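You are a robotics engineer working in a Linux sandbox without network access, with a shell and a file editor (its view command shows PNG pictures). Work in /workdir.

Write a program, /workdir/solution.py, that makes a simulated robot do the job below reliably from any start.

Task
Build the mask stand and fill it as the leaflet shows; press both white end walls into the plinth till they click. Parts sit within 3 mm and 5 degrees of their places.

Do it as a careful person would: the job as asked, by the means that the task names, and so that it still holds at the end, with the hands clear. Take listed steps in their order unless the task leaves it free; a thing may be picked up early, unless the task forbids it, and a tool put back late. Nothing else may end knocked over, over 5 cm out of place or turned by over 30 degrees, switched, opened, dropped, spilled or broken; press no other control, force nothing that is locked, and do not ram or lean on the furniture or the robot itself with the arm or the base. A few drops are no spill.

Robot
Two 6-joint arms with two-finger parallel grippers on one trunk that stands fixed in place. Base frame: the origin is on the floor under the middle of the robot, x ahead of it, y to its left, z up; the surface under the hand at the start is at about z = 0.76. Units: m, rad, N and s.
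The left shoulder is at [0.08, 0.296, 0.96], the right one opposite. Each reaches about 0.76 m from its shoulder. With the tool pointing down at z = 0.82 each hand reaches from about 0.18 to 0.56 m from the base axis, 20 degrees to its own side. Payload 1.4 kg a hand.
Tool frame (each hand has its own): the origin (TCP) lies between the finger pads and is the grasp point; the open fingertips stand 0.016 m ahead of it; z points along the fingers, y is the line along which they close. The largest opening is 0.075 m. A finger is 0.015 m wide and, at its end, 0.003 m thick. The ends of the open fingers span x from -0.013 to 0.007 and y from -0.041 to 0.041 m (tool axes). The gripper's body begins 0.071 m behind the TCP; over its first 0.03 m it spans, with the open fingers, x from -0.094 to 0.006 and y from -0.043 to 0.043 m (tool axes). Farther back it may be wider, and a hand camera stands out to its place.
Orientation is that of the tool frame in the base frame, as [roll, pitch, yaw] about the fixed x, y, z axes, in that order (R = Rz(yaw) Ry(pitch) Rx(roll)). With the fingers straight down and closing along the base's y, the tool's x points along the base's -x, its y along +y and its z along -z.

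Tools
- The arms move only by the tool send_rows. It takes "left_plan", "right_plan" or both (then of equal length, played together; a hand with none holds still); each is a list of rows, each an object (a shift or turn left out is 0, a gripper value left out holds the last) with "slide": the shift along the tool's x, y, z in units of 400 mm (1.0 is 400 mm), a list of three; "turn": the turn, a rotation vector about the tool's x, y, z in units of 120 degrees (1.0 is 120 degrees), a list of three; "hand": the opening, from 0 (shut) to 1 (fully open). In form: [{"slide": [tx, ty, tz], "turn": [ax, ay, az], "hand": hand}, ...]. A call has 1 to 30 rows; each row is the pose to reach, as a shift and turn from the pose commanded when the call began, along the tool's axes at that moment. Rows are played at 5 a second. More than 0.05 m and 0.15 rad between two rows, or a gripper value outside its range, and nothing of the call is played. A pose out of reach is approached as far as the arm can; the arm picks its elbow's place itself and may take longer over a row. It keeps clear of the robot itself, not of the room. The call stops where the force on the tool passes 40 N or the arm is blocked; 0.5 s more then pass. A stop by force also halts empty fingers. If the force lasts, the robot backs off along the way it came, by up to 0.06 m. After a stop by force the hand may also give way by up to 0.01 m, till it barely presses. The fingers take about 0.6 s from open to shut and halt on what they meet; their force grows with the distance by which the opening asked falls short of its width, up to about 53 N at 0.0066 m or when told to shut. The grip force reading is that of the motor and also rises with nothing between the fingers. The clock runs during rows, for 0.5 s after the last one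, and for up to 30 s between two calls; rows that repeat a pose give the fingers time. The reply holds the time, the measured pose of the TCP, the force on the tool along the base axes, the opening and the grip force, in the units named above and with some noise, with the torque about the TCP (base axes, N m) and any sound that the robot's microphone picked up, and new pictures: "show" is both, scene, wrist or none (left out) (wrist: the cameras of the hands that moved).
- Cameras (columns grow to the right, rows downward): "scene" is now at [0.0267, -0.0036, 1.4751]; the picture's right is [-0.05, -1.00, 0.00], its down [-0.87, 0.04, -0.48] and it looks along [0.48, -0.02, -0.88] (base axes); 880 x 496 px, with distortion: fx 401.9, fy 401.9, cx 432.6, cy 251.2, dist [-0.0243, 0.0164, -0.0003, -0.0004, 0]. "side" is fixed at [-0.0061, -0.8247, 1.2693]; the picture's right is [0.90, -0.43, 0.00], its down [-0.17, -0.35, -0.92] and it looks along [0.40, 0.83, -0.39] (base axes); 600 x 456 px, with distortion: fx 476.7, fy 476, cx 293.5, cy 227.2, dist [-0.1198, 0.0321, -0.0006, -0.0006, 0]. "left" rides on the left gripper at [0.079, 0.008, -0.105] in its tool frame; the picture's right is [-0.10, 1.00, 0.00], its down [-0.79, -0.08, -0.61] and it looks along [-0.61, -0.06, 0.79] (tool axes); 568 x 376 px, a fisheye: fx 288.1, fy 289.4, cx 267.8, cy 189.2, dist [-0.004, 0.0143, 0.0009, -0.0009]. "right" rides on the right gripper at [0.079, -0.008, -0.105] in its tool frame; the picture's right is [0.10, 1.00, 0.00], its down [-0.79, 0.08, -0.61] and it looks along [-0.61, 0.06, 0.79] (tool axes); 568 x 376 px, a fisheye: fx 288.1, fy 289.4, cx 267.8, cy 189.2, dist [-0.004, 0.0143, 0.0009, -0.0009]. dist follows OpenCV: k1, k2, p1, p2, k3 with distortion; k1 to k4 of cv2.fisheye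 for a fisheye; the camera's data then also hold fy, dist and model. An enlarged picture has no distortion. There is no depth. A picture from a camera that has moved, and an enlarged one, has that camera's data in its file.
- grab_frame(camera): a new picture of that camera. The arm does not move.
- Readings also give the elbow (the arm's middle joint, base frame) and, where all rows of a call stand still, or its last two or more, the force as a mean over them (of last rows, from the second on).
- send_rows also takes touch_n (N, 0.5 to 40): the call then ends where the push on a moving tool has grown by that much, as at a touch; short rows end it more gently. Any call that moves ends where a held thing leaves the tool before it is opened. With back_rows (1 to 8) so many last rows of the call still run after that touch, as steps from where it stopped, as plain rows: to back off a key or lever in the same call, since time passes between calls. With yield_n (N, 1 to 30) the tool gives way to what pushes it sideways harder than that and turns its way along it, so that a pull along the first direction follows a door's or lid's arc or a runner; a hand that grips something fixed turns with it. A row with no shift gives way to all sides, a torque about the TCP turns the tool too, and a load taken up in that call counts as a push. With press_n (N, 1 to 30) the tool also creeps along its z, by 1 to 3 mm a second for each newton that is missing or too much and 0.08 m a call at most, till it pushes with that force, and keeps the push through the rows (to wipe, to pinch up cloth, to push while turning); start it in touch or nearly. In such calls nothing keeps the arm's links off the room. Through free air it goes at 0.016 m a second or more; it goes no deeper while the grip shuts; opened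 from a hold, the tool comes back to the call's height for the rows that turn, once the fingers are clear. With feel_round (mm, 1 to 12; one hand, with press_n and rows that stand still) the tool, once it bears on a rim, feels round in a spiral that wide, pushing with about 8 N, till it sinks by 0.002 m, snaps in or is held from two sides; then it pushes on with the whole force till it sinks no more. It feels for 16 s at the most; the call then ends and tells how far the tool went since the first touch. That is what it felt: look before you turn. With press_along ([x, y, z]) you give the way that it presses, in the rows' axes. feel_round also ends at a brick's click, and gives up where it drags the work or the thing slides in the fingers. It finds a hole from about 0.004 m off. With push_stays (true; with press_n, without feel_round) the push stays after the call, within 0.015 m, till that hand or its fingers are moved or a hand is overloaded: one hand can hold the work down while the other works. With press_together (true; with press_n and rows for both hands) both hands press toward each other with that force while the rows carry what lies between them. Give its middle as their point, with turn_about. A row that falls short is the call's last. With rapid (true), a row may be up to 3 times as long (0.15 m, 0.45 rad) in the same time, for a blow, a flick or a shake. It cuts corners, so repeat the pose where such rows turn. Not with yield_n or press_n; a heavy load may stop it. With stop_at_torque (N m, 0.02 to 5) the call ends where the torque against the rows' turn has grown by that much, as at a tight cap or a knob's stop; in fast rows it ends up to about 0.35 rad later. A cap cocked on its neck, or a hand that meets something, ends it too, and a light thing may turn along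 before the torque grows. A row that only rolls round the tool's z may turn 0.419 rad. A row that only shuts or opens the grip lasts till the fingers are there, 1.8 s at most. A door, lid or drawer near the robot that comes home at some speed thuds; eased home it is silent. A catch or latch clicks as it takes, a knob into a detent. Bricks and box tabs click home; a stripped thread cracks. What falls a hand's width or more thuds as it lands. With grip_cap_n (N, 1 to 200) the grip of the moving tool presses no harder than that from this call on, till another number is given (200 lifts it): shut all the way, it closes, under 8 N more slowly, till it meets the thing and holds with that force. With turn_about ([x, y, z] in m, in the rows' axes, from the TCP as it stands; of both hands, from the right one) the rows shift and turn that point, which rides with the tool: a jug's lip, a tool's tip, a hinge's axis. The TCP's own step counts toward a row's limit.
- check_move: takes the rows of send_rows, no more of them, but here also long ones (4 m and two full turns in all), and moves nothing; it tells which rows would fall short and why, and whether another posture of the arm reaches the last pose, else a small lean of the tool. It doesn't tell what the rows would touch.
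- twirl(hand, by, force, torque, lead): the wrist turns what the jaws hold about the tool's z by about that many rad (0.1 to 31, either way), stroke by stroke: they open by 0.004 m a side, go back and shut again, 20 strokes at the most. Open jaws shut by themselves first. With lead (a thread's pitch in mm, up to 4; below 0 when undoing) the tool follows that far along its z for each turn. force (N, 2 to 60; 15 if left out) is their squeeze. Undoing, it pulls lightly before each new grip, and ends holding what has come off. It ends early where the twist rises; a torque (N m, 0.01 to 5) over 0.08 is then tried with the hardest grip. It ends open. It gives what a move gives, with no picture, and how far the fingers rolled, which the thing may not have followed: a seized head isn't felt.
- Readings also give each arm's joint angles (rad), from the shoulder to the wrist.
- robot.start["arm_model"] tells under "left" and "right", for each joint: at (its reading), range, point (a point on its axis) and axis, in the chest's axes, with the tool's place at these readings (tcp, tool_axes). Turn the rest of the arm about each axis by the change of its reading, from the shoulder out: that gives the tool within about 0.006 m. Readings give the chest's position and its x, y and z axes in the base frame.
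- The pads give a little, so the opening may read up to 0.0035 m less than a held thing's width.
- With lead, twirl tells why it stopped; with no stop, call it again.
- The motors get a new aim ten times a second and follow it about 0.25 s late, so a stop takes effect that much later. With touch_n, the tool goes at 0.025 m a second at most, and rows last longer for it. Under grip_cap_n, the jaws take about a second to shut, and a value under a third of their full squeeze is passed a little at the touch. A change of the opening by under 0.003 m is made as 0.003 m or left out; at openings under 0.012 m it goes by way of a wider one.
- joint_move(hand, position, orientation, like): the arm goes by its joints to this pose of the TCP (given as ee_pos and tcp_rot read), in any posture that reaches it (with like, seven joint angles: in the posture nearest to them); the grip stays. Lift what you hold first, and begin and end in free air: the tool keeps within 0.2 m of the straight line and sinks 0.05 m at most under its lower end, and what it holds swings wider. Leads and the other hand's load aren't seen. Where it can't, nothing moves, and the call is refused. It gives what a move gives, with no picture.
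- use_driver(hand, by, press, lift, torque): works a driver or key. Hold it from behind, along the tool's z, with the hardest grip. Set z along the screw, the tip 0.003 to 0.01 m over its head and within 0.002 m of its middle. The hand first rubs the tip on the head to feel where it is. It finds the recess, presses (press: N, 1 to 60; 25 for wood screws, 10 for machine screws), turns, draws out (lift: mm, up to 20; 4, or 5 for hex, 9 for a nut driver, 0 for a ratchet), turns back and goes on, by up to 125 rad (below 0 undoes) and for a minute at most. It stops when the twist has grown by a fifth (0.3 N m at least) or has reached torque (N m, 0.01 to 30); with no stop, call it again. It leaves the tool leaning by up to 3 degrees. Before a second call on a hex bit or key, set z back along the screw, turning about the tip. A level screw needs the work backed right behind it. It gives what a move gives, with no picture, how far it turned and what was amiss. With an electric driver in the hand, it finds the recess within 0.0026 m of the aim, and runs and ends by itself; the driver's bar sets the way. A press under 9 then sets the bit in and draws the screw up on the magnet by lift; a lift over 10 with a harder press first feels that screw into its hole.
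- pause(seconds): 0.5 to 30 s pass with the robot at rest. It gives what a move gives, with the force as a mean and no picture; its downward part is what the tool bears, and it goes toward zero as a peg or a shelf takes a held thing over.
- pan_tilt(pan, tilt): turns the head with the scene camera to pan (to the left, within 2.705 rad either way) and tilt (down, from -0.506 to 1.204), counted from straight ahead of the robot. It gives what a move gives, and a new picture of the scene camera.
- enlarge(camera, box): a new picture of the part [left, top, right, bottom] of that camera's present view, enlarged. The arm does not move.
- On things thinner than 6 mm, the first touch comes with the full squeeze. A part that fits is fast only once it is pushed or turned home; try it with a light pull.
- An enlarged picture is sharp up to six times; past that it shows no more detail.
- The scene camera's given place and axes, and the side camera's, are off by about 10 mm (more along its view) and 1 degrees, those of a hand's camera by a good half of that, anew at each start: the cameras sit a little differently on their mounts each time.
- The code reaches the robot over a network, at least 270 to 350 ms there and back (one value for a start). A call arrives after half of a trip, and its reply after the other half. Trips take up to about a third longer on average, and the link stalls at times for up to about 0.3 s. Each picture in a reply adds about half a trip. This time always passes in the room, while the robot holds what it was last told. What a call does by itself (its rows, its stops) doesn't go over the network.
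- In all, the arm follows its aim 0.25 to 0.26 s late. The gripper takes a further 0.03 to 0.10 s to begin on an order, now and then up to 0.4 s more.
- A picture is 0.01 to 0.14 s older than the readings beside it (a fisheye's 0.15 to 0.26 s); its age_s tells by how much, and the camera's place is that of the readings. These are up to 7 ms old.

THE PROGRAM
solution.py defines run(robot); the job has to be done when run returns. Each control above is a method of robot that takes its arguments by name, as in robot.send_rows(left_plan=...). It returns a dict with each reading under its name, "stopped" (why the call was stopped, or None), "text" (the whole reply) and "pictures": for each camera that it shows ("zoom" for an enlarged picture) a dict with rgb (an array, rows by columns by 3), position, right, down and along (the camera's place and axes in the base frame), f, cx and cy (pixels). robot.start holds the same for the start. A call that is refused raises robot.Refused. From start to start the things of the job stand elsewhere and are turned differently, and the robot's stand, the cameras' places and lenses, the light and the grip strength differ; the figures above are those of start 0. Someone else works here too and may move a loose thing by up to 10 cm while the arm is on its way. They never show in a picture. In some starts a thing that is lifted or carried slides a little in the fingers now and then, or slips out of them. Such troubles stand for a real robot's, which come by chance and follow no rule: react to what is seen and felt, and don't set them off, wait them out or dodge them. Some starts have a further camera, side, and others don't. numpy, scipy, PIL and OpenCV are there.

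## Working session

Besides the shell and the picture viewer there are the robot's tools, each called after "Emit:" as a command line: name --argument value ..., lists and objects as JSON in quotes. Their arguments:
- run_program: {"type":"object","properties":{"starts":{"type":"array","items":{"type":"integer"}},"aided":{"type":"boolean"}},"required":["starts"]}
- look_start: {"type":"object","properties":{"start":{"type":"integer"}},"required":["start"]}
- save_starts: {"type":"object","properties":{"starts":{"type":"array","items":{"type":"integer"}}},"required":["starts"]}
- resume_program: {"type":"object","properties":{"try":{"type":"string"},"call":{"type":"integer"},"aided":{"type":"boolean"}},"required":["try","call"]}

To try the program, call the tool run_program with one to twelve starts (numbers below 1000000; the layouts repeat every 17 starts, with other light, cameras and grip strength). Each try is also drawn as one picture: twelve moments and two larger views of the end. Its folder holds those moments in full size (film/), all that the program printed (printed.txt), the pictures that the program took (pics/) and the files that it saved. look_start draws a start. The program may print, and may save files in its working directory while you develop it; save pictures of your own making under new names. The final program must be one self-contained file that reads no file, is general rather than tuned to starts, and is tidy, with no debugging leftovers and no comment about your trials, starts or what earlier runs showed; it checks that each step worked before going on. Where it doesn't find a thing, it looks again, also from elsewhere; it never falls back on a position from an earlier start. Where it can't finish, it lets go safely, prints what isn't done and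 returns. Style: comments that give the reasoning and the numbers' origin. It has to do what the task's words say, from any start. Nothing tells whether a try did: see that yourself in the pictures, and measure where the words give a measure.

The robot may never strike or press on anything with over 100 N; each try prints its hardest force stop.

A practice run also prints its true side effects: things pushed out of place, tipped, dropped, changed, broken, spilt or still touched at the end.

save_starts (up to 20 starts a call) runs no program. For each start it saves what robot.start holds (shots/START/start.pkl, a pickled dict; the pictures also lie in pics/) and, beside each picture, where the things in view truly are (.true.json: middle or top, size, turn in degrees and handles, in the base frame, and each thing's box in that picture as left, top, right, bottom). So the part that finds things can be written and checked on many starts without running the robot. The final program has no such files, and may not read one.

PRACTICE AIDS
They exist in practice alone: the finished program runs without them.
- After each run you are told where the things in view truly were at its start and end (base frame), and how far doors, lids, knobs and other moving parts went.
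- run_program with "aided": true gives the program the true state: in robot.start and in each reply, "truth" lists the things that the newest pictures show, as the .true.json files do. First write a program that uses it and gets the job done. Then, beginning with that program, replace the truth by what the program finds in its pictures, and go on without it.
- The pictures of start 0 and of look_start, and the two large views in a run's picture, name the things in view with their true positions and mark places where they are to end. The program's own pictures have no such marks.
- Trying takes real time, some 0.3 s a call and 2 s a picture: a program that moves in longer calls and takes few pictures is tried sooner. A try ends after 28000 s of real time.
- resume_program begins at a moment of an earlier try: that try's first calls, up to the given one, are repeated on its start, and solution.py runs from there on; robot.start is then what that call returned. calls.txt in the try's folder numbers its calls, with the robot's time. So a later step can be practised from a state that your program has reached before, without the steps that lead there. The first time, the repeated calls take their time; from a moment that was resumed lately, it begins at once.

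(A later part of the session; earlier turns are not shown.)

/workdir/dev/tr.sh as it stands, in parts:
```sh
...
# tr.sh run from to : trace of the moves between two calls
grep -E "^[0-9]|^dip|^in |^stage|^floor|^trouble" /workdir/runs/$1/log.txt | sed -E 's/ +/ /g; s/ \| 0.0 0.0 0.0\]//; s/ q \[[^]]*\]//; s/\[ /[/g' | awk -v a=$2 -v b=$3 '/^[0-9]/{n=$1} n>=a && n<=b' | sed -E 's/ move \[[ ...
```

Emit:
run_program --starts '[1715,1732,1766,1800,1817,1834,1851,1868,1712,1746]' --aided true

```text
start 1715: the program ran to its end; ended at 160 s after 48 calls; force stops 0; side effects: none; picture: runs/059_start1715/film.png
truly, at the start (base frame, m): green panel middle [0.4, 0.317, 0.794], turned -90.0 degrees; orange panel middle [0.455, 0.317, 0.8], turned -90.0 degrees; blue panel middle [0.51, 0.317, 0.806], turned -90.0 degrees; yellow mask bundle middle [0.708, 0.13, 0.789], turned -90.0 degrees; blue mask bundle middle [0.654, 0.405, 0.817], turned -85.0 degrees; header rail middle [0.535, -0.258, 0.793], turned -14.0 degrees; grooved end wall middle [0.455, -0.11, 0.836], turned -90.0 degrees; grooved end wall middle [0.455, -0.195, 0.836], turned -90.0 degrees; mask stand plinth middle [0.475, 0.07, 0.782], turned -90.0 degrees; grey parts board middle [0.515, 0.08, 0.773], turned -90.0 degrees; wet wipe pack middle [0.434, 0.588, 0.785], turned -40.0 degrees; travel wipe sachet middle [0.453, 0.638, 0.815], turned -78.0 degrees; travel wipe sachet middle [0.383, 0.766, 0.766], turned -126.0 degrees; wet wipe pack middle [0.514, 0.659, 0.785], turned -37.0 degrees; travel wipe sachet middle [0.403, 0.797, 0.778], turned -114.0 degrees
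truly, at the end (base frame, m): green panel middle [0.4, 0.317, 0.794], turned -90.0 degrees; orange panel middle [0.455, 0.317, 0.8], turned -90.0 degrees; blue panel middle [0.51, 0.317, 0.806], turned -90.0 degrees; yellow mask bundle middle [0.667, 0.13, 0.813], turned -90.0 degrees; blue mask bundle middle [0.654, 0.405, 0.817], turned -85.0 degrees; header rail middle [0.535, -0.258, 0.793], turned -14.0 degrees; grooved end wall middle [0.455, -0.11, 0.836], turned -90.0 degrees; grooved end wall middle [0.455, -0.195, 0.836], turned -90.0 degrees; wet wipe pack middle [0.434, 0.588, 0.785], turned -40.0 degrees; travel wipe sachet middle [0.453, 0.638, 0.815], turned -78.0 degrees; wet wipe pack middle [0.602, 0.609, 0.836], turned -7.0 degrees; wet wipe pack middle [0.514, 0.659, 0.785], turned -37.0 degrees; travel wipe sachet middle [0.383, 0.766, 0.766], turned -126.0 degrees; packing card middle [0.6, -0.61, 0.76], turned -86.0 degrees; kitchen scale tare button middle [0.654, -0.455, 0.779], slid to -0.0 (shut 0.0, open 0.002); travel wipe sachet middle [0.403, 0.797, 0.778], turned -114.0 degrees
truly, parts that move: kitchen scale tare button slides from 0 (shut) to 2 (open) mm: -0 at the start, -0 to -0 on the way, -0 at the end
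# 0 [(0, [0.667, 0.13, 0.813])]

start 1732: the program ran to its end; ended at 155 s after 45 calls; force stops 0; side effects: none; picture: runs/059_start1732/film.png
truly, at the start (base frame, m): green panel middle [0.4, 0.317, 0.794], turned -90.0 degrees; orange panel middle [0.455, 0.317, 0.8], turned -90.0 degrees; blue panel middle [0.51, 0.318, 0.806], turned -90.0 degrees; yellow mask bundle middle [0.708, 0.13, 0.789], turned -90.0 degrees; blue mask bundle middle [0.654, 0.405, 0.817], turned -85.0 degrees; header rail middle [0.535, -0.258, 0.793], turned -14.0 degrees; grooved end wall middle [0.455, -0.11, 0.836], turned -90.0 degrees; grooved end wall middle [0.455, -0.195, 0.836], turned -90.0 degrees; mask stand plinth middle [0.475, 0.07, 0.782], turned -90.0 degrees; grey parts board middle [0.515, 0.08, 0.773], turned -90.0 degrees; wet wipe pack middle [0.434, 0.588, 0.785], turned -40.0 degrees; travel wipe sachet middle [0.453, 0.638, 0.815], turned -78.0 degrees
truly, at the end (base frame, m): green panel middle [0.4, 0.317, 0.794], turned -90.0 degrees; orange panel middle [0.455, 0.317, 0.8], turned -90.0 degrees; blue panel middle [0.51, 0.317, 0.806], turned -90.0 degrees; yellow mask bundle middle [0.668, 0.131, 0.813], turned -90.0 degrees; blue mask bundle middle [0.654, 0.405, 0.817], turned -85.0 degrees; header rail middle [0.535, -0.258, 0.793], turned -14.0 degrees; grooved end wall middle [0.455, -0.11, 0.836], turned -90.0 degrees; grooved end wall middle [0.455, -0.195, 0.836], turned -90.0 degrees; wet wipe pack middle [0.434, 0.588, 0.785], turned -40.0 degrees; travel wipe sachet middle [0.453, 0.638, 0.815], turned -78.0 degrees; wet wipe pack middle [0.602, 0.609, 0.836], turned -7.0 degrees; wet wipe pack middle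 [0.514, 0.659, 0.785], turned -37.0 degrees; packing card middle [0.6, -0.61, 0.76], turned -86.0 degrees; travel wipe sachet middle [0.383, 0.766, 0.766], turned -126.0 degrees; kitchen scale tare button middle [0.654, -0.455, 0.779], slid to -0.0 (shut 0.0, open 0.002); travel wipe sachet middle [0.403, 0.797, 0.778], turned -114.0 degrees
truly, parts that move: kitchen scale tare button slides from 0 (shut) to 2 (open) mm: -0 at the start, -0 to -0 on the way, -0 at the end
# 0 [(0, [0.668, 0.131, 0.813])]

start 1766: the program ran to its end; ended at 208 s after 62 calls; force stops 0; side effects: none; picture: runs/059_start1766/film.png
truly, at the start (base frame, m): green panel middle [0.4, 0.317, 0.794], turned -90.0 degrees; orange panel middle [0.455, 0.317, 0.8], turned -90.0 degrees; blue panel middle [0.51, 0.317, 0.806], turned -90.0 degrees; yellow mask bundle middle [0.708, 0.13, 0.789], turned -90.0 degrees; blue mask bundle middle [0.654, 0.405, 0.817], turned -85.0 degrees; header rail middle [0.535, -0.258, 0.793], turned -14.0 degrees; grooved end wall middle [0.455, -0.11, 0.836], turned -90.0 degrees; grooved end wall middle [0.455, -0.195, 0.836], turned -90.0 degrees; mask stand plinth middle [0.475, 0.07, 0.782], turned -90.0 degrees; grey parts board middle [0.515, 0.08, 0.773], turned -90.0 degrees; kitchen scale tare button middle [0.654, -0.455, 0.779], slid to -0.0 (shut 0.0, open 0.002); wet wipe pack middle [0.434, 0.588, 0.785], turned -40.0 degrees; packing card middle [0.6, -0.61, 0.76], turned -86.0 degrees
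truly, at the end (base frame, m): green panel middle [0.4, 0.317, 0.794], turned -90.0 degrees; orange panel middle [0.455, 0.317, 0.8], turned -90.0 degrees; blue panel middle [0.51, 0.317, 0.806], turned -90.0 degrees; yellow mask bundle middle [0.666, 0.131, 0.813], turned -90.0 degrees; blue mask bundle middle [0.654, 0.405, 0.817], turned -85.0 degrees; header rail middle [0.535, -0.258, 0.793], turned -14.0 degrees; grooved end wall middle [0.455, -0.11, 0.836], turned -90.0 degrees; grooved end wall middle [0.455, -0.195, 0.836], turned -90.0 degrees; wet wipe pack middle [0.434, 0.588, 0.785], turned -40.0 degrees; travel wipe sachet middle [0.453, 0.638, 0.815], turned -78.0 degrees; wet wipe pack middle [0.602, 0.609, 0.836], turned -7.0 degrees; wet wipe pack middle [0.514, 0.659, 0.785], turned -37.0 degrees; packing card middle [0.6, -0.61, 0.76], turned -86.0 degrees; kitchen scale tare button middle [0.654, -0.455, 0.779], slid to -0.0 (shut 0.0, open 0.002); travel wipe sachet middle [0.383, 0.766, 0.766], turned -126.0 degrees; travel wipe sachet middle [0.403, 0.797, 0.778], turned -114.0 degrees
truly, parts that move: kitchen scale tare button slides from 0 (shut) to 2 (open) mm: -0 at the start, -0 to -0 on the way, -0 at the end
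# 0 [(77, [0.71, 0.131, 0.785])]
# 1 [(0, [0.666, 0.131, 0.813])]

start 1800: the program ran to its end; ended at 154 s after 47 calls; force stops 0; side effects: none; picture: runs/059_start1800/film.png
truly, at the start (base frame, m): green panel middle [0.4, 0.317, 0.794], turned -90.0 degrees; orange panel middle [0.455, 0.317, 0.8], turned -90.0 degrees; blue panel middle [0.51, 0.317, 0.806], turned -90.0 degrees; yellow mask bundle middle [0.708, 0.13, 0.789], turned -90.0 degrees; blue mask bundle middle [0.654, 0.405, 0.817], turned -85.0 degrees; header rail middle [0.535, -0.258, 0.793], turned -14.0 degrees; grooved end wall middle [0.455, -0.11, 0.836], turned -90.0 degrees; grooved end wall middle [0.455, -0.195, 0.836], turned -90.0 degrees; wet wipe pack middle [0.434, 0.588, 0.785], turned -40.0 degrees; travel wipe sachet middle [0.453, 0.638, 0.815], turned -78.0 degrees; kitchen scale tare button middle [0.654, -0.455, 0.779], slid to -0.0 (shut 0.0, open 0.002); travel wipe sachet middle [0.383, 0.766, 0.766], turned -126.0 degrees; wet wipe pack middle [0.514, 0.659, 0.785], turned -37.0 degrees; travel wipe sachet middle [0.403, 0.797, 0.778], turned -114.0 degrees; packing card middle [0.6, -0.61, 0.76], turned -86.0 degrees
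truly, at the end (base frame, m): green panel middle [0.4, 0.317, 0.794], turned -90.0 degrees; orange panel middle [0.455, 0.317, 0.8], turned -90.0 degrees; blue panel middle [0.51, 0.317, 0.806], turned -90.0 degrees; yellow mask bundle middle [0.667, 0.131, 0.813], turned -90.0 degrees; blue mask bundle middle [0.654, 0.405, 0.817], turned -85.0 degrees; header rail middle [0.535, -0.258, 0.793], turned -14.0 degrees; grooved end wall middle [0.455, -0.11, 0.836], turned -90.0 degrees; grooved end wall middle [0.455, -0.195, 0.836], turned -90.0 degrees; wet wipe pack middle [0.434, 0.588, 0.785], turned -40.0 degrees; travel wipe sachet middle [0.453, 0.638, 0.815], turned -78.0 degrees; wet wipe pack middle [0.514, 0.659, 0.785], turned -37.0 degrees; wet wipe pack middle [0.602, 0.609, 0.836], turned -7.0 degrees; travel wipe sachet middle [0.383, 0.766, 0.766], turned -126.0 degrees; kitchen scale tare button middle [0.654, -0.455, 0.779], slid to -0.0 (shut 0.0, open 0.002); packing card middle [0.6, -0.61, 0.76], turned -86.0 degrees; travel wipe sachet middle [0.403, 0.797, 0.778], turned -114.0 degrees
truly, parts that move: kitchen scale tare button slides from 0 (shut) to 2 (open) mm: -0 at the start, -0 to -0 on the way, -0 at the end
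# 0 [(0, [0.667, 0.131, 0.813])]

start 1817: the program ran to its end; ended at 158 s after 47 calls; force stops 0; side effects: none; picture: runs/059_start1817/film.png
truly, at the start (base frame, m): green panel middle [0.4, 0.317, 0.794], turned -90.0 degrees; orange panel middle [0.455, 0.317, 0.8], turned -90.0 degrees; blue panel middle [0.51, 0.317, 0.806], turned -90.0 degrees; yellow mask bundle middle [0.708, 0.13, 0.789], turned -90.0 degrees; blue mask bundle middle [0.654, 0.405, 0.817], turned -85.0 degrees; header rail middle [0.535, -0.258, 0.793], turned -14.0 degrees; grooved end wall middle [0.455, -0.11, 0.836], turned -90.0 degrees; grooved end wall middle [0.455, -0.195, 0.836], turned -90.0 degrees; mask stand plinth middle [0.475, 0.07, 0.782], turned -90.0 degrees; grey parts board middle [0.515, 0.08, 0.773], turned -90.0 degrees; wet wipe pack middle [0.434, 0.588, 0.785], turned -40.0 degrees; kitchen scale tare button middle [0.654, -0.455, 0.779], slid to -0.0 (shut 0.0, open 0.002); travel wipe sachet middle [0.453, 0.638, 0.815], turned -78.0 degrees; packing card middle [0.6, -0.61, 0.76], turned -86.0 degrees
truly, at the end (base frame, m): green panel middle [0.4, 0.317, 0.794], turned -90.0 degrees; orange panel middle [0.455, 0.317, 0.8], turned -90.0 degrees; blue panel middle [0.51, 0.317, 0.806], turned -90.0 degrees; yellow mask bundle middle [0.668, 0.13, 0.813], turned -90.0 degrees; blue mask bundle middle [0.654, 0.405, 0.817], turned -85.0 degrees; header rail middle [0.535, -0.258, 0.793], turned -14.0 degrees; grooved end wall middle [0.455, -0.11, 0.836], turned -90.0 degrees; grooved end wall middle [0.455, -0.195, 0.836], turned -90.0 degrees; wet wipe pack middle [0.434, 0.588, 0.785], turned -40.0 degrees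; travel wipe sachet middle [0.453, 0.638, 0.815], turned -78.0 degrees; wet wipe pack middle [0.602, 0.609, 0.836], turned -7.0 degrees; wet wipe pack middle [0.514, 0.659, 0.785], turned -37.0 degrees; packing card middle [0.6, -0.61, 0.76], turned -86.0 degrees; kitchen scale tare button middle [0.654, -0.455, 0.779], slid to -0.0 (shut 0.0, open 0.002); travel wipe sachet middle [0.383, 0.766, 0.766], turned -126.0 degrees; travel wipe sachet middle [0.403, 0.797, 0.778], turned -114.0 degrees
truly, parts that move: kitchen scale tare button slides from 0 (shut) to 2 (open) mm: -0 at the start, -0 to -0 on the way, -0 at the end
# 0 [(0, [0.668, 0.13, 0.813])]

start 1834: the program ran to its end; ended at 148 s after 43 calls; force stops 0; side effects: none; picture: runs/059_start1834/film.png
truly, at the start (base frame, m): green panel middle [0.4, 0.317, 0.794], turned -90.0 degrees; orange panel middle [0.455, 0.317, 0.8], turned -90.0 degrees; blue panel middle [0.51, 0.318, 0.806], turned -90.0 degrees; yellow mask bundle middle [0.708, 0.13, 0.789], turned -90.0 degrees; blue mask bundle middle [0.654, 0.405, 0.817], turned -85.0 degrees; header rail middle [0.535, -0.258, 0.793], turned -14.0 degrees; grooved end wall middle [0.455, -0.11, 0.836], turned -90.0 degrees; grooved end wall middle [0.455, -0.195, 0.836], turned -90.0 degrees; mask stand plinth middle [0.475, 0.07, 0.782], turned -90.0 degrees; grey parts board middle [0.515, 0.08, 0.773], turned -90.0 degrees; wet wipe pack middle [0.434, 0.588, 0.785], turned -40.0 degrees; travel wipe sachet middle [0.453, 0.638, 0.815], turned -78.0 degrees; kitchen scale tare button middle [0.654, -0.455, 0.779], slid to -0.0 (shut 0.0, open 0.002); wet wipe pack middle [0.602, 0.609, 0.836], turned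 -7.0 degrees; packing card middle [0.6, -0.61, 0.76], turned -86.0 degrees; wet wipe pack middle [0.514, 0.659, 0.785], turned -37.0 degrees
truly, at the end (base frame, m): green panel middle [0.4, 0.317, 0.794], turned -90.0 degrees; orange panel middle [0.455, 0.317, 0.8], turned -90.0 degrees; blue panel middle [0.51, 0.318, 0.806], turned -90.0 degrees; yellow mask bundle middle [0.667, 0.13, 0.813], turned -90.0 degrees; blue mask bundle middle [0.654, 0.405, 0.817], turned -85.0 degrees; header rail middle [0.535, -0.258, 0.793], turned -14.0 degrees; grooved end wall middle [0.455, -0.11, 0.836], turned -90.0 degrees; grooved end wall middle [0.455, -0.195, 0.836], turned -90.0 degrees; wet wipe pack middle [0.434, 0.588, 0.785], turned -40.0 degrees; travel wipe sachet middle [0.453, 0.638, 0.815], turned -78.0 degrees; wet wipe pack middle [0.514, 0.659, 0.785], turned -37.0 degrees; wet wipe pack middle [0.602, 0.609, 0.836], turned -7.0 degrees; travel wipe sachet middle [0.383, 0.766, 0.766], turned -126.0 degrees; packing card middle [0.6, -0.61, 0.76], turned -86.0 degrees; kitchen scale tare button middle [0.654, -0.455, 0.779], slid to -0.0 (shut 0.0, open 0.002); travel wipe sachet middle [0.403, 0.797, 0.778], turned -114.0 degrees
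truly, parts that move: kitchen scale tare button slides from 0 (shut) to 2 (open) mm: -0 at the start, -0 to -0 on the way, -0 at the end
# 0 [(0, [0.667, 0.13, 0.813])]

start 1851: the program ran to its end; ended at 229 s after 78 calls; force stops 0; side effects: none; picture: runs/059_start1851/film.png
truly, at the start (base frame, m): green panel middle [0.4, 0.317, 0.794], turned -90.0 degrees; orange panel middle [0.455, 0.317, 0.8], turned -90.0 degrees; blue panel middle [0.51, 0.317, 0.806], turned -90.0 degrees; yellow mask bundle middle [0.708, 0.13, 0.789], turned -90.0 degrees; blue mask bundle middle [0.654, 0.405, 0.817], turned -85.0 degrees; header rail middle [0.535, -0.258, 0.793], turned -14.0 degrees; grooved end wall middle [0.455, -0.11, 0.836], turned -90.0 degrees; grooved end wall middle [0.455, -0.195, 0.836], turned -90.0 degrees; mask stand plinth middle [0.475, 0.07, 0.782], turned -90.0 degrees; grey parts board middle [0.515, 0.08, 0.773], turned -90.0 degrees; wet wipe pack middle [0.434, 0.588, 0.785], turned -40.0 degrees; travel wipe sachet middle [0.453, 0.638, 0.815], turned -78.0 degrees
truly, at the end (base frame, m): green panel middle [0.4, 0.317, 0.794], turned -90.0 degrees; orange panel middle [0.455, 0.317, 0.8], turned -90.0 degrees; blue panel middle [0.51, 0.317, 0.806], turned -90.0 degrees; yellow mask bundle middle [0.667, 0.132, 0.813], turned -90.0 degrees; blue mask bundle middle [0.654, 0.405, 0.817], turned -85.0 degrees; header rail middle [0.535, -0.258, 0.793], turned -14.0 degrees; grooved end wall middle [0.455, -0.11, 0.836], turned -90.0 degrees; grooved end wall middle [0.455, -0.195, 0.836], turned -90.0 degrees; wet wipe pack middle [0.434, 0.588, 0.785], turned -40.0 degrees; travel wipe sachet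 middle [0.453, 0.638, 0.815], turned -78.0 degrees; wet wipe pack middle [0.602, 0.609, 0.836], turned -7.0 degrees; wet wipe pack middle [0.514, 0.659, 0.785], turned -37.0 degrees; packing card middle [0.6, -0.61, 0.76], turned -86.0 degrees; kitchen scale tare button middle [0.654, -0.455, 0.779], slid to -0.0 (shut 0.0, open 0.002); travel wipe sachet middle [0.383, 0.766, 0.766], turned -126.0 degrees; wet wipe pack middle [0.692, 0.665, 0.876], turned -87.0 degrees
truly, parts that move: kitchen scale tare button slides from 0 (shut) to 2 (open) mm: -0 at the start, -0 to -0 on the way, -0 at the end
# 0 [(71, [0.709, 0.13, 0.788])]
# 1 [(0, [0.667, 0.132, 0.813])]

start 1868: the program ran to its end; ended at 150 s after 45 calls; force stops 0; side effects: none; picture: runs/059_start1868/film.png
truly, at the start (base frame, m): green panel middle [0.4, 0.317, 0.794], turned -90.0 degrees; orange panel middle [0.455, 0.317, 0.8], turned -90.0 degrees; blue panel middle [0.51, 0.317, 0.806], turned -90.0 degrees; yellow mask bundle middle [0.708, 0.13, 0.789], turned -90.0 degrees; blue mask bundle middle [0.654, 0.405, 0.817], turned -85.0 degrees; header rail middle [0.535, -0.258, 0.793], turned -14.0 degrees; grooved end wall middle [0.455, -0.11, 0.836], turned -90.0 degrees; grooved end wall middle [0.455, -0.195, 0.836], turned -90.0 degrees; mask stand plinth middle [0.475, 0.07, 0.782], turned -90.0 degrees; wet wipe pack middle [0.434, 0.588, 0.785], turned -40.0 degrees; grey parts board middle [0.515, 0.08, 0.773], turned -90.0 degrees; kitchen scale tare button middle [0.654, -0.455, 0.779], slid to -0.0 (shut 0.0, open 0.002); travel wipe sachet middle [0.453, 0.638, 0.815], turned -78.0 degrees; packing card middle [0.6, -0.61, 0.76],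 turned -86.0 degrees
truly, at the end (base frame, m): green panel middle [0.4, 0.317, 0.794], turned -90.0 degrees; orange panel middle [0.455, 0.317, 0.8], turned -90.0 degrees; blue panel middle [0.51, 0.317, 0.806], turned -90.0 degrees; yellow mask bundle middle [0.667, 0.131, 0.813], turned -90.0 degrees; blue mask bundle middle [0.654, 0.405, 0.817], turned -85.0 degrees; header rail middle [0.535, -0.258, 0.793], turned -14.0 degrees; grooved end wall middle [0.455, -0.11, 0.836], turned -90.0 degrees; grooved end wall middle [0.455, -0.195, 0.836], turned -90.0 degrees; wet wipe pack middle [0.434, 0.588, 0.785], turned -40.0 degrees; travel wipe sachet middle [0.453, 0.638, 0.815], turned -78.0 degrees; wet wipe pack middle [0.602, 0.609, 0.836], turned -7.0 degrees; wet wipe pack middle [0.514, 0.659, 0.785], turned -37.0 degrees; packing card middle [0.6, -0.61, 0.76], turned -86.0 degrees; kitchen scale tare button middle [0.654, -0.455, 0.779], slid to -0.0 (shut 0.0, open 0.002); travel wipe sachet middle [0.383, 0.766, 0.766], turned -126.0 degrees; wet wipe pack middle [0.692, 0.665, 0.876], turned -87.0 degrees
truly, parts that move: kitchen scale tare button slides from 0 (shut) to 2 (open) mm: -0 at the start, -0 to -0 on the way, -0 at the end
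# 0 [(0, [0.667, 0.131, 0.813])]

start 1712: the program ran to its end; ended at 216 s after 69 calls; force stops 0; side effects: none; picture: runs/059_start1712/film.png
truly, at the start (base frame, m): green panel middle [0.3, 0.217, 0.794], turned -90.0 degrees; orange panel middle [0.355, 0.217, 0.8], turned -90.0 degrees; blue panel middle [0.41, 0.217, 0.806], turned -90.0 degrees; yellow mask bundle middle [0.612, 0.021, 0.784], turned -91.0 degrees; blue mask bundle middle [0.499, 0.218, 0.817], turned -111.0 degrees; header rail middle [0.607, -0.221, 0.766], turned 85.0 degrees; grooved end wall middle [0.355, -0.21, 0.836], turned -90.0 degrees; grooved end wall middle [0.355, -0.295, 0.836], turned -90.0 degrees; mask stand plinth middle [0.375, -0.03, 0.782], turned -90.0 degrees; grey parts board middle [0.415, -0.02, 0.773], turned -90.0 degrees; wet wipe pack middle [0.334, 0.488, 0.785], turned -40.0 degrees; kitchen scale tare button middle [0.554, -0.555, 0.779], slid to -0.0 (shut 0.0, open 0.002); travel wipe sachet middle [0.353, 0.538, 0.815], turned -78.0 degrees; wet wipe pack middle [0.502, 0.509, 0.836], turned -7.0 degrees; wet wipe pack middle [0.414, 0.559, 0.785], turned -37.0 degrees; kitchen scale middle [0.64, -0.5, 0.769], turned -90.0 degrees
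truly, at the end (base frame, m): green panel middle [0.3, 0.217, 0.794], turned -90.0 degrees; orange panel middle [0.355, 0.217, 0.8], turned -90.0 degrees; blue panel middle [0.41, 0.217, 0.806], turned -90.0 degrees; yellow mask bundle middle [0.567, 0.026, 0.813], turned -89.0 degrees; blue mask bundle middle [0.499, 0.218, 0.817], turned -111.0 degrees; header rail middle [0.607, -0.221, 0.766], turned 85.0 degrees; grooved end wall middle [0.355, -0.21, 0.836], turned -90.0 degrees; grooved end wall middle [0.355, -0.295, 0.836], turned -90.0 degrees; travel wipe sachet middle [0.353, 0.538, 0.815], turned -78.0 degrees; wet wipe pack middle [0.334, 0.488, 0.785], turned -40.0 degrees; wet wipe pack middle [0.502, 0.509, 0.836], turned -7.0 degrees; wet wipe pack middle [0.414, 0.559, 0.785], turned -37.0 degrees; wet wipe pack middle [0.592, 0.565, 0.876], turned -88.0 degrees; wet wipe pack middle [0.497, 0.648, 0.834], turned -165.0 degrees; wet wipe pack middle [0.464, 0.656, 0.785], turned -33.0 degrees; kitchen scale tare button middle [0.554, -0.555, 0.779], slid to -0.0 (shut 0.0, open 0.002)
truly, parts that move: kitchen scale tare button slides from 0 (shut) to 2 (open) mm: -0 at the start, -0 to -0 on the way, -0 at the end
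# 0 [(86, [0.613, 0.025, 0.779])]
# 1 [(0, [0.567, 0.026, 0.813])]

start 1746: the program ran to its end; ended at 165 s after 49 calls; force stops 0; side effects: none; picture: runs/059_start1746/film.png
truly, at the start (base frame, m): green panel middle [0.3, 0.218, 0.794], turned -90.0 degrees; orange panel middle [0.355, 0.218, 0.8], turned -90.0 degrees; blue panel middle [0.41, 0.218, 0.806], turned -90.0 degrees; yellow mask bundle middle [0.612, 0.022, 0.784], turned -91.0 degrees; blue mask bundle middle [0.499, 0.218, 0.817], turned -111.0 degrees; header rail middle [0.607, -0.22, 0.766], turned 85.0 degrees; grooved end wall middle [0.355, -0.21, 0.836], turned -90.0 degrees; grooved end wall middle [0.355, -0.295, 0.836], turned -90.0 degrees; mask stand plinth middle [0.375, -0.03, 0.782], turned -90.0 degrees; grey parts board middle [0.415, -0.02, 0.773], turned -90.0 degrees; wet wipe pack middle [0.334, 0.488, 0.785], turned -40.0 degrees; travel wipe sachet middle [0.353, 0.538, 0.815], turned -78.0 degrees; wet wipe pack middle [0.502, 0.509, 0.836], turned -7.0 degrees; wet wipe pack middle [0.414, 0.559, 0.785], turned -37.0 degrees; wet wipe pack middle [0.608, 0.462, 0.785], turned -4.0 degrees; wet wipe pack middle [0.592, 0.565, 0.876], turned -88.0 degrees
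truly, at the end (base frame, m): green panel middle [0.3, 0.217, 0.794], turned -90.0 degrees; orange panel middle [0.355, 0.217, 0.8], turned -90.0 degrees; blue panel middle [0.41, 0.217, 0.806], turned -90.0 degrees; yellow mask bundle middle [0.568, 0.023, 0.813], turned -90.0 degrees; blue mask bundle middle [0.499, 0.218, 0.817], turned -111.0 degrees; header rail middle [0.607, -0.22, 0.766], turned 85.0 degrees; grooved end wall middle [0.355, -0.21, 0.836], turned -90.0 degrees; grooved end wall middle [0.355, -0.295, 0.836], turned -90.0 degrees; travel wipe sachet middle [0.353, 0.538, 0.815], turned -78.0 degrees; wet wipe pack middle [0.334, 0.488, 0.785], turned -40.0 degrees; wet wipe pack middle [0.502, 0.509, 0.836], turned -7.0 degrees; wet wipe pack middle [0.414, 0.559, 0.785], turned -37.0 degrees; wet wipe pack middle [0.592, 0.565, 0.876], turned -88.0 degrees; wet wipe pack middle [0.497, 0.648, 0.834], turned -165.0 degrees; wet wipe pack middle [0.464, 0.656, 0.785], turned -33.0 degrees; kitchen scale tare button middle [0.554, -0.555, 0.779], slid to -0.0 (shut 0.0, open 0.002)
truly, parts that move: kitchen scale tare button slides from 0 (shut) to 2 (open) mm: -0 at the start, -0 to -0 on the way, -0 at the end
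# 0 [(0, [0.568, 0.023, 0.813])]
```

```bash
cd /workdir; for s in 1766 1851 1712 1715 1732 1800 1817 1834 1868 1746; do echo "== $s: $(grep -E '^stroker|^end|^short|^start0|^#|^truth|^sized' runs/059_start$s/log.txt | sed -E 's/stroker (l|r)[a-z]* [^ ]* .*slope/\1/; s/short ([-0-9.]*) \[ *([-0-9.]*) .*\] (\[.*)/s\1 ov\2 \3/; s/truth ([0-9]*) .*/T\1/; s/sized [0-9]* //; s/ +/ /g; s/(0\.[0-9][0-9])[0-9]+/\1/' | tr '\n' ' ' | cut -c1-520)"; done
```

```text
== 1766: l 33 l 32 start0 [1.17 1.78 4.92] 0.70 start0 [ 1.54 1.39 -0.3 ] 0.70 end [-27.12 7.82 -49.73] # 0 [(77, [0.71, 0.13, 0.785])] l 41 l 41 l 41 start0 [1.34 0.48 3.42] 0.50 start0 [ 4.98 -0.46 1.27] 0.49 end [ 3.89 2.46 -2.96] 0.86 T24 s22.9 ov4.74 [-7.41 20.05 84.24] 0.84 T3 s1.1 ov13.46 [-11.82 20.85 87.47] # 1 [(0, [0.66, 0.131, 0.813])] 
== 1851: l 33 l 32 l 32 start0 [1.94 0.05 4.79] 0.71 start0 [1.05 0.45 0.25] 0.72 end [ 0.2 0.17 -3.09] 0.81 T15 s12.2 ov14.71 [-5.14 18.58 83.43] 0.85 T4 s1.7 ov14.94 [-5.66 18.54 84.62] 0.84 T3 s0.3 ov14.97 [-5.76 18.45 84.9 ] # 0 [(71, [0.70, 0.13, 0.788])] l 33 l 34 l 34 l 36 start0 [ 1.39 -0.27 -1.08] 0.71 end [ 1.94 -0.65 -2.3 ] 0.84 T19 s17.0 ov14.07 [-10.54 16.99 84.62] 0.82 T4 s1.9 ov13.99 [-9.83 17.14 87.14] 0.82 T3 s0.4 ov14.25 [-9.77 17.35 87.21] # 1 [(0, [0.66, 0.132, 0.813])] 
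== 1712: l 26 l 25 l 25 start0 [-0.34 -0.12 3.76] 0.71 start0 [ 1.47 -0.61 3.45] 0.69 start0 [-1.44 -0.54 -6.35] 0.73 end [ 6.1 -0.01 -1.29] 0.90 T23 s22.2 ov11.83 [-11.36 18.6 87.87] 0.93 T0 s-1.3 ov14.53 [-10.43 18.94 89.38] # 0 [(86, [0.61, 0.025, 0.779])] l 34 l 33 start0 [ 3.69 -1.92 14.6 ] 0.65 start0 [-1.57 -0.15 -3.28] 0.67 end [ 4.79 0.96 -2.53] 0.88 T18 s16.8 ov10.54 [-1.67 19.1 87.36] 0.95 T0 s-1.0 ov12.32 [-1.53 19.23 87.43] # 1 [(0, [0.56, 0.026, 0.813])] 
== 1715: l 33 l 32 l 32 start0 [1.44 0.63 4.44] 0.72 start0 [1.28 0.56 2.18] 0.72 start0 [2.45 0.17 1.81] 0.71 end [ 1.81 0.75 -2.64] 0.82 T15 s12.6 ov12.41 [-1.52 19.59 85.05] 0.91 T3 s2.4 ov12.84 [-3.14 19.62 85.67] 0.91 T2 s0.7 ov12.32 [-3.27 19.75 85.31] # 0 [(0, [0.66, 0.13, 0.813])] 
== 1732: l 33 l 33 start0 [ 1.64 -0.23 2.51] 0.73 start0 [-0.84 -0.28 -4.67] 0.75 end [ 2.79 0.35 -2.33] 0.83 T21 s18.2 ov15.1 [-12.08 18.67 84.96] 0.83 T4 s1.9 ov14.37 [-10.67 19.16 86.49] 0.83 T3 s0.3 ov14.6 [-10.95 19.27 86.53] # 0 [(0, [0.66, 0.131, 0.813])] 
== 1800: l 33 l 33 l 32 start0 [ 2.08 -0.07 4.36] 0.62 start0 [ 2.06 -0.25 0.96] 0.62 end [ 2.2 1.18 -3.4 ] 0.77 T20 s15.8 ov13.5 [-6.78 19.28 84.25] 0.89 T5 s3.6 ov12.24 [-8.51 19.25 85.42] 0.88 T2 s0.5 ov12.37 [-8.77 19.45 85.95] # 0 [(0, [0.66, 0.131, 0.813])] 
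== 1817: l 34 l 33 l 33 start0 [ 3.08 -0.91 12.31] 0.75 start0 [ 1.08 -0.75 2.62] 0.77 start0 [ 2.37 -1.15 2.4 ] 0.75 end [ 0.06 -0.26 -3.42] 0.87 T13 s12.5 ov8.62 [ 0.18 17.76 84.43] 0.88 T2 s1.8 ov9.77 [-0.64 18.18 85.01] 0.89 T1 s0.1 ov12.92 [-2.5 18.07 85.78] # 0 [(0, [0.66, 0.13, 0.813])] 
== 1834: l 33 l 33 start0 [ 1.14 -0.05 1.67] 0.74 end [ 2.09 0.61 -2.07] 0.85 T18 s15.9 ov12.76 [-7.14 18.74 85.55] 0.87 T4 s1.8 ov13.86 [-7.38 18.79 87.16] 0.82 T2 s1.1 ov12.29 [-8.23 18.74 87.73] # 0 [(0, [0.66, 0.13, 0.813])] 
== 1868: l 34 l 33 l 33 start0 [-0.84 0.1 1.68] 0.75 end [ 2.96 -0.14 -0.64] 0.84 T21 s18.0 ov14.58 [-11.63 17.91 86.7 ] 0.82 T4 s2.0 ov14.08 [-9.74 18.49 88.12] 0.82 T3 s0.4 ov14.23 [-9.77 18.37 88.42] # 0 [(0, [0.66, 0.131, 0.813])] 
== 1746: l 25 l 25 l 25 l 25 start0 [ 1.83 -0.82 8.42] 0.72 start0 [-0.38 -0.18 -0.16] 0.74 end [ 4.36 1.3 -2.28] 0.86 T21 s20.2 ov13.14 [-10.42 19.42 86.92] 0.85 T0 s-1.2 ov14.73 [-8.97 19.3 87.57] # 0 [(0, [0.56, 0.023, 0.813])] 
```

```bash
cd /workdir; cat src/90_steps.py src/99_run.py
```

```text
# -------------------------------------------------------- taking and fitting

GENTLE_GRIP = 20  # N: neither crushes a bundle nor bends a panel edge to edge
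TOLERANCE = 3 * MM  # as the task gives it


def reach_for(bench, arm, part, closing, opening):
    """Bring the open fingers round a part, correcting by the hand's camera."""
    bench.travel(arm, way_out(arm, part.T @ closing, opening, bench.obstacles(arm), 0.065),
                 opening)
    bench.confirm(arm, part)
    # A part that lies flat is felt for with the fingertips on the floor.
    flat = abs(part.T[2, 0]) > 0.7 and not bench.holder(part)
    above = at(z=(part.shape.size[0] + 0.004) * flat)
    arm.glide(above @ part.T @ closing, 0.008)
    bench.look(arm, [part])
    for allowed in (0.6, 0.8, 1.2) if flat else (1.5,):
        if apart(arm.hand, above @ part.T @ closing)[0] > allowed * MM:
            arm.glide(above @ part.T @ closing)
    aim = at(z=-0.002) @ part.T @ closing
    for _ in range(3 * flat):
        arm.follow(arm.joints(line(arm.hand, aim, 0.002, 0.01)), tremor=1.5, free=False)
        short = gap(part.T @ closing, arm.hand)[2]
        print("floor", gap(part.T @ closing, arm.hand)[:3] / MM)
        if short < MM:
            break
        aim = at(z=-min(short, 0.005)) @ aim


def shut_on(bench, arm, part, hold):
    """Shut the fingers on a part and make sure that they hold it. The pads
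    bring it into their plane; within that, it stays as it was met."""
    off = gap(at(), inverse(part.T @ hold) @ arm.hand) * [1, 0, 1, 0, 1, 0]
    arm.grip = hold @ nudged(at(), off)
    gentle = part in bench.bundles or part in bench.panels and arm.width > 0.01
    for _ in range(2):
        with suppress(Trouble):  # a part that rocks may halt them
            arm.set_opening(0, grip_cap_n=GENTLE_GRIP if gentle else 200)
            break
    arm.note(bench.robot.call("pause", seconds=0.8))
    if not arm.holds():
        raise Trouble(f"the fingers missed the {part.name}")
    arm.load, part.T = part, arm.hand @ inverse(arm.grip)


def draw_into_line(arm, part, hold, lean):
    """Tip a bundle into line with a leaning hand, 4 degrees at a time, and
    narrow the fingers as it comes. Shut at once, they would squirt it out."""
    angles = np.linspace(0, lean, abs(lean) // 4 + 1)
    for angle, T in [(angle, tipped(part, angle)) for angle in angles]:
        with suppress(Trouble):  # the robot may take its rocking for a loss
            arm.creep(arm.joints([T @ leaning(hold, lean - angle)]))
            arm.set_opening(span(part, lean - angle) + 6 * MM)
        part.T = T


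def span(part, lean):
    """The opening that a leaning hand needs for a part, at a grip of middling depth."""
    return part.shape.size[0] + 0.045 * abs(lean * DEG)


def close_on(bench, arm, part, grips, hold):
    arm.width, arm.play_room = grips.width, grips.play
    shut_on(bench, arm, part, hold)


def look_at_load(bench, arm):
    if not any(bench.look(arm, [], arm.load.corners, loose).shows(arm.load, 0.6)
               for loose in (2, 8)):
        raise Trouble(f"the {arm.load.name} can't be seen in the hand")


def take(bench, part, arm, grips, hold, lean):
    closing = leaning(hold, lean)
    bench.park(bench.other(arm))
    opening = roomiest_opening(at(z=0.012 * (part.T[2, 2] < 0.7)) @ part.T @ closing,
                               span(part, lean) if lean else grips.width,
                               bench.obstacles(arm, [part]), grips.play)
    reach_for(bench, arm, part, closing, opening)
    part.origin = part.T
    if lean:
        draw_into_line(arm, part, hold, lean)
    close_on(bench, arm, part, grips, hold)
    if not bench.on_plinth(part):
        # 30 mm clears the 16 mm blocks that parts stand between.
        arm.glide(shifted(arm.hand, 0.03 * Z), 0.005, tremor=1.5)
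    look_at_load(bench, arm)
    if apart(arm.grip, hold)[0] > 0.009 and not lean:
        set_down(bench, arm)
        raise Trouble(f"the {part.name} slid in the fingers")


def open_up(bench, arm):
    part, arm.load = arm.load, None
    arm.set_opening(roomiest_opening(arm.hand, arm.width, bench.obstacles(arm, [part]),
                                     arm.play_room))


def let_go(bench, arm):
    if arm.load:
        open_up(bench, arm)
    away = way_out(arm, arm.hand, arm.opening, bench.obstacles(arm), 0.06)
    arm.creep(arm.joints(line(arm.hand, away, 0.006, 0.02)))


def set_down(bench, arm):
    """Lower the held part onto the spot that it was taken from, and let go."""
    arm.glide(at(z=-0.002) @ arm.load.origin @ arm.grip, 0.004, tremor=1.5, free=False)
    let_go(bench, arm)


def hand_over(bench, plan, giver, hold, meeting):
    part, taker = giver.load, bench.other(giver)
    lift_clear(bench, giver)
    print("handover", giver.side, meeting[:3, 3], meeting[:3, 2], hold[:3, 3] / MM)
    bench.park(taker)
    bench.travel(giver, meeting @ giver.grip)
    look_at_load(bench, giver)
    reach_for(bench, taker, part, hold, plan.fine.width + 2 * plan.fine.play)
    close_on(bench, taker, part, plan.fine, hold)
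    let_go(bench, giver)
    bench.park(giver)
    look_at_load(bench, taker)


def foot_of(part, goal):
    """Where the two ends of a part's foot are, less where they should be."""
    ends = np.outer([-1, 1], Y) * part.shape.high[1]
    return apply(inverse(goal) @ part.T, ends) - ends


def look_at_stand(bench, arm, loose=1):
    """See the held part and the stand together. Tells whether both showed."""
    for loose in (loose, 4):
        fit = bench.look(arm, [bench.plinth], bench.with_plinth(arm.load), loose)
        if fit.shows(arm.load) and fit.shows(bench.plinth):
            return True
    return False


def bring(bench, arm, way, touching=False):
    """Move the held part through poses that are given in the plinth's frame.
    The catch of a wall springs at a nudge of 1 N, so walls are touched softly."""
    hands = [arm.hand]
    for T in way:
        hands += line(hands[-1], bench.plinth.T @ T @ arm.grip, 0.002, 0.01)
    # On these short ways the elbow may be a little straighter than elsewhere.
    if arm.spare(hands).min() < -0.12:
        raise Trouble(f"the {arm.side} arm can't reach that far")
    if touching and arm.load not in bench.walls:
        arm.creep(arm.joints(hands[1:]))
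    else:
        arm.follow(arm.joints(hands[1:]), tremor=1.5, free=not touching)


def line_up(bench, arm, T):
    """Hover with the part's foot as near to a pose as friction allows: each
    settling lands within about a millimetre, so try a few."""
    for allowed in (0.4, 0.5, 0.6, 0.8, 1.0):
        bring(bench, arm, [T])
        miss = foot_of(arm.load, bench.plinth.T @ T)
        if abs(miss * [1, 0.6, 0]).max() < allowed * MM:
            break


def steer(bench, arm, way):
    """Take a wall's foot through some poses in its slot. Where it is held up,
    the soft arm yields sideways too and wedges it askew. So each miss is made
    up for as if it were sag, which adds up to 2 N a time. Along the slot a
    miss is meant: it keeps the wall against the slot's end."""
    sag = arm.sag.copy()
    try:
        for T in way:
            for _ in range(4):
                bring(bench, arm, [T])
                miss = foot_of(arm.load, bench.plinth.T @ T)
                print("steer", miss.ravel() / MM)
                if (abs(miss) < np.array([1, 5.5, 2]) * MM).all():
                    break
    finally:
        arm.sag = sag


def lift_clear(bench, arm):
    """If the held part is in the stand, draw it straight up and out."""
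    part = arm.load
    now = inverse(bench.plinth.T) @ part.T
    rise = part.place[2, 3] + part.entry + 0.015 - now[2, 3]
    if bench.on_plinth(part) and rise > 0:
        bring(bench, arm, [at(z=rise) @ now], touching=True)


def enter(bench, arm):
    """Carry the held part to the stand and get its foot into the opening.

    A slot has only 0.5 mm of play. So a wall goes in with its nearer corner
    first and 4 mm short of the slot's end. That corner is swept across the
    slot till it drops in, slides up to the end, and the wall is set upright.
    """
    part = arm.load
    end = -np.sign(part.place[0, 1]) * (part in bench.walls)
    corner = at(y=end * part.shape.high[1])

    def lowered(depth, across=0, short=4, tilt=WALL_TILT):
        return (part.place @ at(across * MM, -end * short * MM, part.mouth - depth * MM)
                @ corner @ spin(X, -end * tilt) @ inverse(corner))

    def foot():
        return foot_of(part, bench.plinth.T @ lowered(0, 0, 0, 0))

    def look(loose=1):
        if not look_at_stand(bench, arm, loose):
            raise Trouble(f"the {part.name} and the plinth can't both be seen")

    lift_clear(bench, arm)
    bench.travel(arm, bench.plinth.T @ at(z=part.entry + 0.02) @ part.place @ arm.grip)
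    look(loose=3)
    # The straighter the elbow, the more the hand's height scatters.
    hover = np.interp(arm.q[2], (0.6, 1.5), (7, 3))
    dip = [lowered(-hover), lowered(hover + 3)]
    if end:
        # A corner that bears on the plinth skids the way that the arm yields;
        # friction holds back 40 % of that or more.
        yields = arm.bend(Z, (part.T @ corner)[:3, 3])[1]
        skid = np.clip(0.6 * yields @ part.T[:3, 0] / yields[2], -0.35, 0.35)
        side = np.copysign(1.5, skid)
        dip = [lowered(-hover, -side), lowered(2, -side - 2 * skid),
               lowered(9, 2 * side - 9 * skid)]
        print("skid", round(skid, 2), round(hover))
    bring(bench, arm, [at(z=part.entry - part.mouth + 0.002) @ dip[0]])
    # Should the pictures mislead, later attempts aim a little to each side.
    for aside in ((0, 0), (0, 0), (0, 0), (1, 0), (-1, 0), (0, 1), (0, -1), (2, 0), (-2, 0)):
        way = np.array(dip) @ at(*np.array(aside) * MM)
        look()
        line_up(bench, arm, way[0])
        bring(bench, arm, way[1:], touching=True)
        print("dip", foot().ravel() / MM)
        if foot()[:, 2].min() < -0.002:
            if end:
                steer(bench, arm, [lowered(6, short=-3.5), lowered(8, short=-3.5, tilt=0)])
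            else:
                bring(bench, arm, [lowered(10)], touching=True)
            look()
            print("in", foot().ravel() / MM)
            # A panel that is further off than half its groove's width has missed it.
            if foot()[:, 2].max() < -0.003 and (part not in bench.panels
                                                or abs(foot()[:, 0]).max() < 2.6 * MM):
                return
        bring(bench, arm, [at(z=0.003) @ dip[0]], touching=True)
        if not end and bench.robot.latched < 2:
            raise Trouble(f"the {part.name} has sprung a wall's catch")
    raise Trouble(f"the {part.name} does not go in")


def descend(bench, arm):
    """Lower the held part in stages, so that a jam or a slide in the fingers
    is noticed before the soft arm pushes hard. The hand trails its aim on the
    way down, so each stage aims lower by what the last one fell short."""
    part, lag = arm.load, 0.0
    # Walls are pressed the last bit of the way; bundles are first centred.
    end = at(z=part.drop + 3 * MM * (part in bench.walls + bench.bundles)) @ part.place

    def height():
        return foot_of(part, bench.plinth.T @ end)[:, 2].mean()

    for _ in range(12):
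        if height() < 2 * MM + lag / 3:
            return
        aim = max(height() - 0.028, 0) - lag
        bring(bench, arm, [at(z=aim) @ end], touching=True)
        lag = max(height() - aim, 0)
        look_at_stand(bench, arm)
        print("stage", round(aim / MM), round(lag / MM, 1), foot_of(part, bench.plinth.T @ part.place).ravel() / MM)
        if lag > 0.014:
            break
    if height() > 7 * MM:
        raise Trouble(f"the {part.name} jams")


def misfit(bench, part, views):
    """Fit a part that rests in the stand. Tells how far its middle is off its
    place and how it is turned, in the plinth's axes; None if it doesn't show."""
    cameras = [view.camera for view in views if view.camera is not bench.head]
    priors = [Prior(camera, camera.T, 1, 0.3) for camera in cameras]
    # A bundle stands flat on the plinth; the rest sit in close fits.
    freedom = np.array([(1, 1, 0.1), (0.1, 0.1, 0.5)] if part in bench.bundles
                       else [(0.4, 0.4, 1), (0.5, 0.2, 0.2)])
    for spread in (3 * freedom, 8 * freedom, [8, 4]):
        part.T = bench.plinth.T @ part.place
        fit = Fit(views, bench.things, bench.things, cameras + [bench.plinth, part],
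                  priors + [bench.prior(bench.plinth, 0.5),
                            Prior(part, part.place, *spread, bench.plinth)], 100)
        print("seat", part.name, "%d %.2f" % fit.support(part), gap(part.place, inverse(bench.plinth.T) @ part.T) / np.repeat([MM, DEG], 3))
        if fit.shows(part, 0.6):
            middle = at(*part.shape.middle)
            return gap(part.place @ middle, inverse(bench.plinth.T) @ part.T @ middle)
    return None


def within(miss, far, turned):
    return np.linalg.norm(miss[:3]) < far and np.linalg.norm(miss[3:]) < turned


def centre(bench, arm):
    """A bundle has play all round, so only the hand can put it right. It may
    rock as it is let go, so it is measured with the fingers open. If it is
    off, it is lifted by 2 mm, where nothing drags on it, and moved."""
    part, aim = arm.load, arm.load.place
    for allowed in (1.0, 1.0, 1.3, 1.3, 1.6, np.inf):
        line_up(bench, arm, at(z=0.002) @ aim)
        bring(bench, arm, [at(z=-0.002) @ aim], touching=True)
        open_up(bench, arm)
        reckoned = part.T
        miss = misfit(bench, part, bench.far_views(arm, bench.with_plinth(part)))
        if miss is None or within(miss, allowed * MM, 2 * allowed * DEG):
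            return
        # Part of each miss is chance, so only 70 % of it is made up for.
        aim, part.T = nudged(aim, -0.7 * miss * [1, 1, 0, 0, 0, 1]), reckoned
        shut_on(bench, arm, part, arm.grip)


def check_seat(bench, arm, part, allowed):
    """Measure from all sides how a part sits that has just been let go. If
    it is off by more than allowed, it counts as loose again."""
    near = bench.hand_view(arm)
    bench.locate_hand(arm, near)
    bench.park(arm)
    miss = misfit(bench, part, [near] + bench.far_views(arm, bench.with_plinth(part)))
    if miss is None or not within(miss, allowed, 3.5 * DEG):
        part.ride_on(None)
        raise Trouble(f"the {part.name} does not sit in its place")
    if part not in bench.bundles:
        part.local = part.place  # close fits are truer than the pictures


def get_hold(bench, part, failures):
    """Have the part in a hand that can place it. A grip in which it has
    failed twice is changed, if the other hand can take over."""
    plan = Plan(bench, part, failures)
    arm = bench.holder(part)
    if arm and failures >= 2 and (meeting := plan.meeting(arm)):
        hand_over(bench, plan, arm, *meeting)
    if not arm:
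        if bench.on_plinth(part):
            plan.places = [(place, drop) for place, drop in plan.places if not part.either_way
                           or (bench.plinth.T @ place)[:3, 0] @ part.T[:3, 0] > 0]
        take(bench, part, *plan.first_grip())
    for _ in range(3):
        arm = bench.holder(part)
        # The true grip is a little off the planned one, so be more lenient now.
        costs = plan.placing(arm, arm.grip[None], least_gap=-MM, margin=0.03)
        if costs.min() < np.inf and arm.width == plan.fine.width:
            part.place, part.drop = plan.places[costs.argmin()]
            print("drop", part.drop)
            return arm
        if not (meeting := plan.meeting(arm)):
            break
        hand_over(bench, plan, arm, *meeting)
    raise Trouble(f"no hand gets a good grip on the {part.name}")


def deal_walls(bench):
    """The two walls are alike, so the one farther left goes to the left slot."""
    left, right = bench.walls
    if (all(wall.T is not None and not bench.holder(wall) and not bench.on_plinth(wall)
            for wall in bench.walls) and left.T[1, 3] < right.T[1, 3]):
        left.T, right.T = right.T, left.T


def install(bench, part, failures):
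    survey(bench)
    deal_walls(bench)
    if part.T is None or bench.plinth.T is None:
        raise Trouble(f"the {part.name} or the plinth is not to be seen")
    if part in bench.bundles and not bench.holder(part):
        stand_up(bench, part)
    arm = get_hold(bench, part, failures)
    if (abs(foot_of(part, bench.plinth.T @ part.place)) > (0.008, 0.02, part.mouth - 0.003)).any():
        enter(bench, arm)
    descend(bench, arm)
    # The pictures measure to about a millimetre, so first leave that in hand.
    allowed = TOLERANCE - MM * (failures < 2)
    if part in bench.walls:
        # It is left standing on its catch, up to 3 mm high, to be pressed later.
        allowed += 3 * MM
    elif part in bench.bundles:
        centre(bench, arm)
    part.ride_on(bench.plinth)
    part.local = part.place
    let_go(bench, arm)
    check_seat(bench, arm, part, allowed)


# ------------------------------------------------------------------ the job

ATTEMPTS = 6  # for each part


def recover(bench, arm):
    """After a mishap: note if the load has left the hand, and free the fingers."""
    arm.note(bench.robot.call("pause", seconds=1.0))
    if arm.adrift:
        arm.regain()
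    if arm.load and not arm.holds():
        arm.load.T, arm.load = None, None
    if not arm.load and arm.opening > 2 * MM:
        arm.set_opening(min(arm.opening + 0.012, arm.WIDEST))
    elif arm.load and bench.plinth.T is not None:
        lift_clear(bench, arm)


def attempt(bench, action, *arguments):
    """Try an action. If it goes wrong, make both arms safe and tell why."""
    try:
        action(bench, *arguments)
    except Trouble as trouble:
        print("trouble", trouble)
        for arm in bench.arms:
            with suppress(Trouble):
                recover(bench, arm)
        return trouble
    return None


def build(bench):
    get_ready(bench)
    # Lying bundles are stood up first, while there are no walls yet to knock.
    attempt(bench, survey)
    for part in bench.bundles:
        attempt(bench, stand_up, part)
    for step in bench.steps:
        failures = Counter()

        def urgency(part):
            """Within a step the order is free. A difficult part waits its
            turn, unless it is in a hand or left in the others' way."""
            return not bench.holder(part), failures[part] - 3 * bench.on_plinth(part)

        while todo := [part for part in step if not part.carrier]:
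            part = min(todo, key=urgency)
            if trouble := attempt(bench, install, part, failures[part]):
                failures[part] += 1
                if step is not bench.walls:
                    attempt(bench, click_walls)
                if failures[part] == ATTEMPTS:
                    raise trouble
        # A catch that is sprung later on gets more tries after each step. In
        # case a pop went unheard, both walls get one more press at the end.
        trouble = attempt(bench, click_walls, step is bench.steps[-1])
        if trouble and any(wall.click_force == np.inf for wall in bench.walls):
            raise trouble


def run(robot):
    bench = Bench(robot)
    try:
        build(bench)
    except Trouble as trouble:
        print(f"Not finished: {trouble}.")
    for arm in bench.arms:
        with suppress(Trouble):
            if arm.load:
                bench.travel(arm, at(z=0.025) @ arm.load.origin @ arm.grip)
                set_down(bench, arm)
    with suppress(Trouble):
        bench.park_both()
    for part in bench.parts:
        if not part.carrier:
            print(f"Not done: the {part.name} is not in its place.")
    if bench.robot.latched < 2:
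        print("Not done: not both walls were heard to click and stay so.")
```

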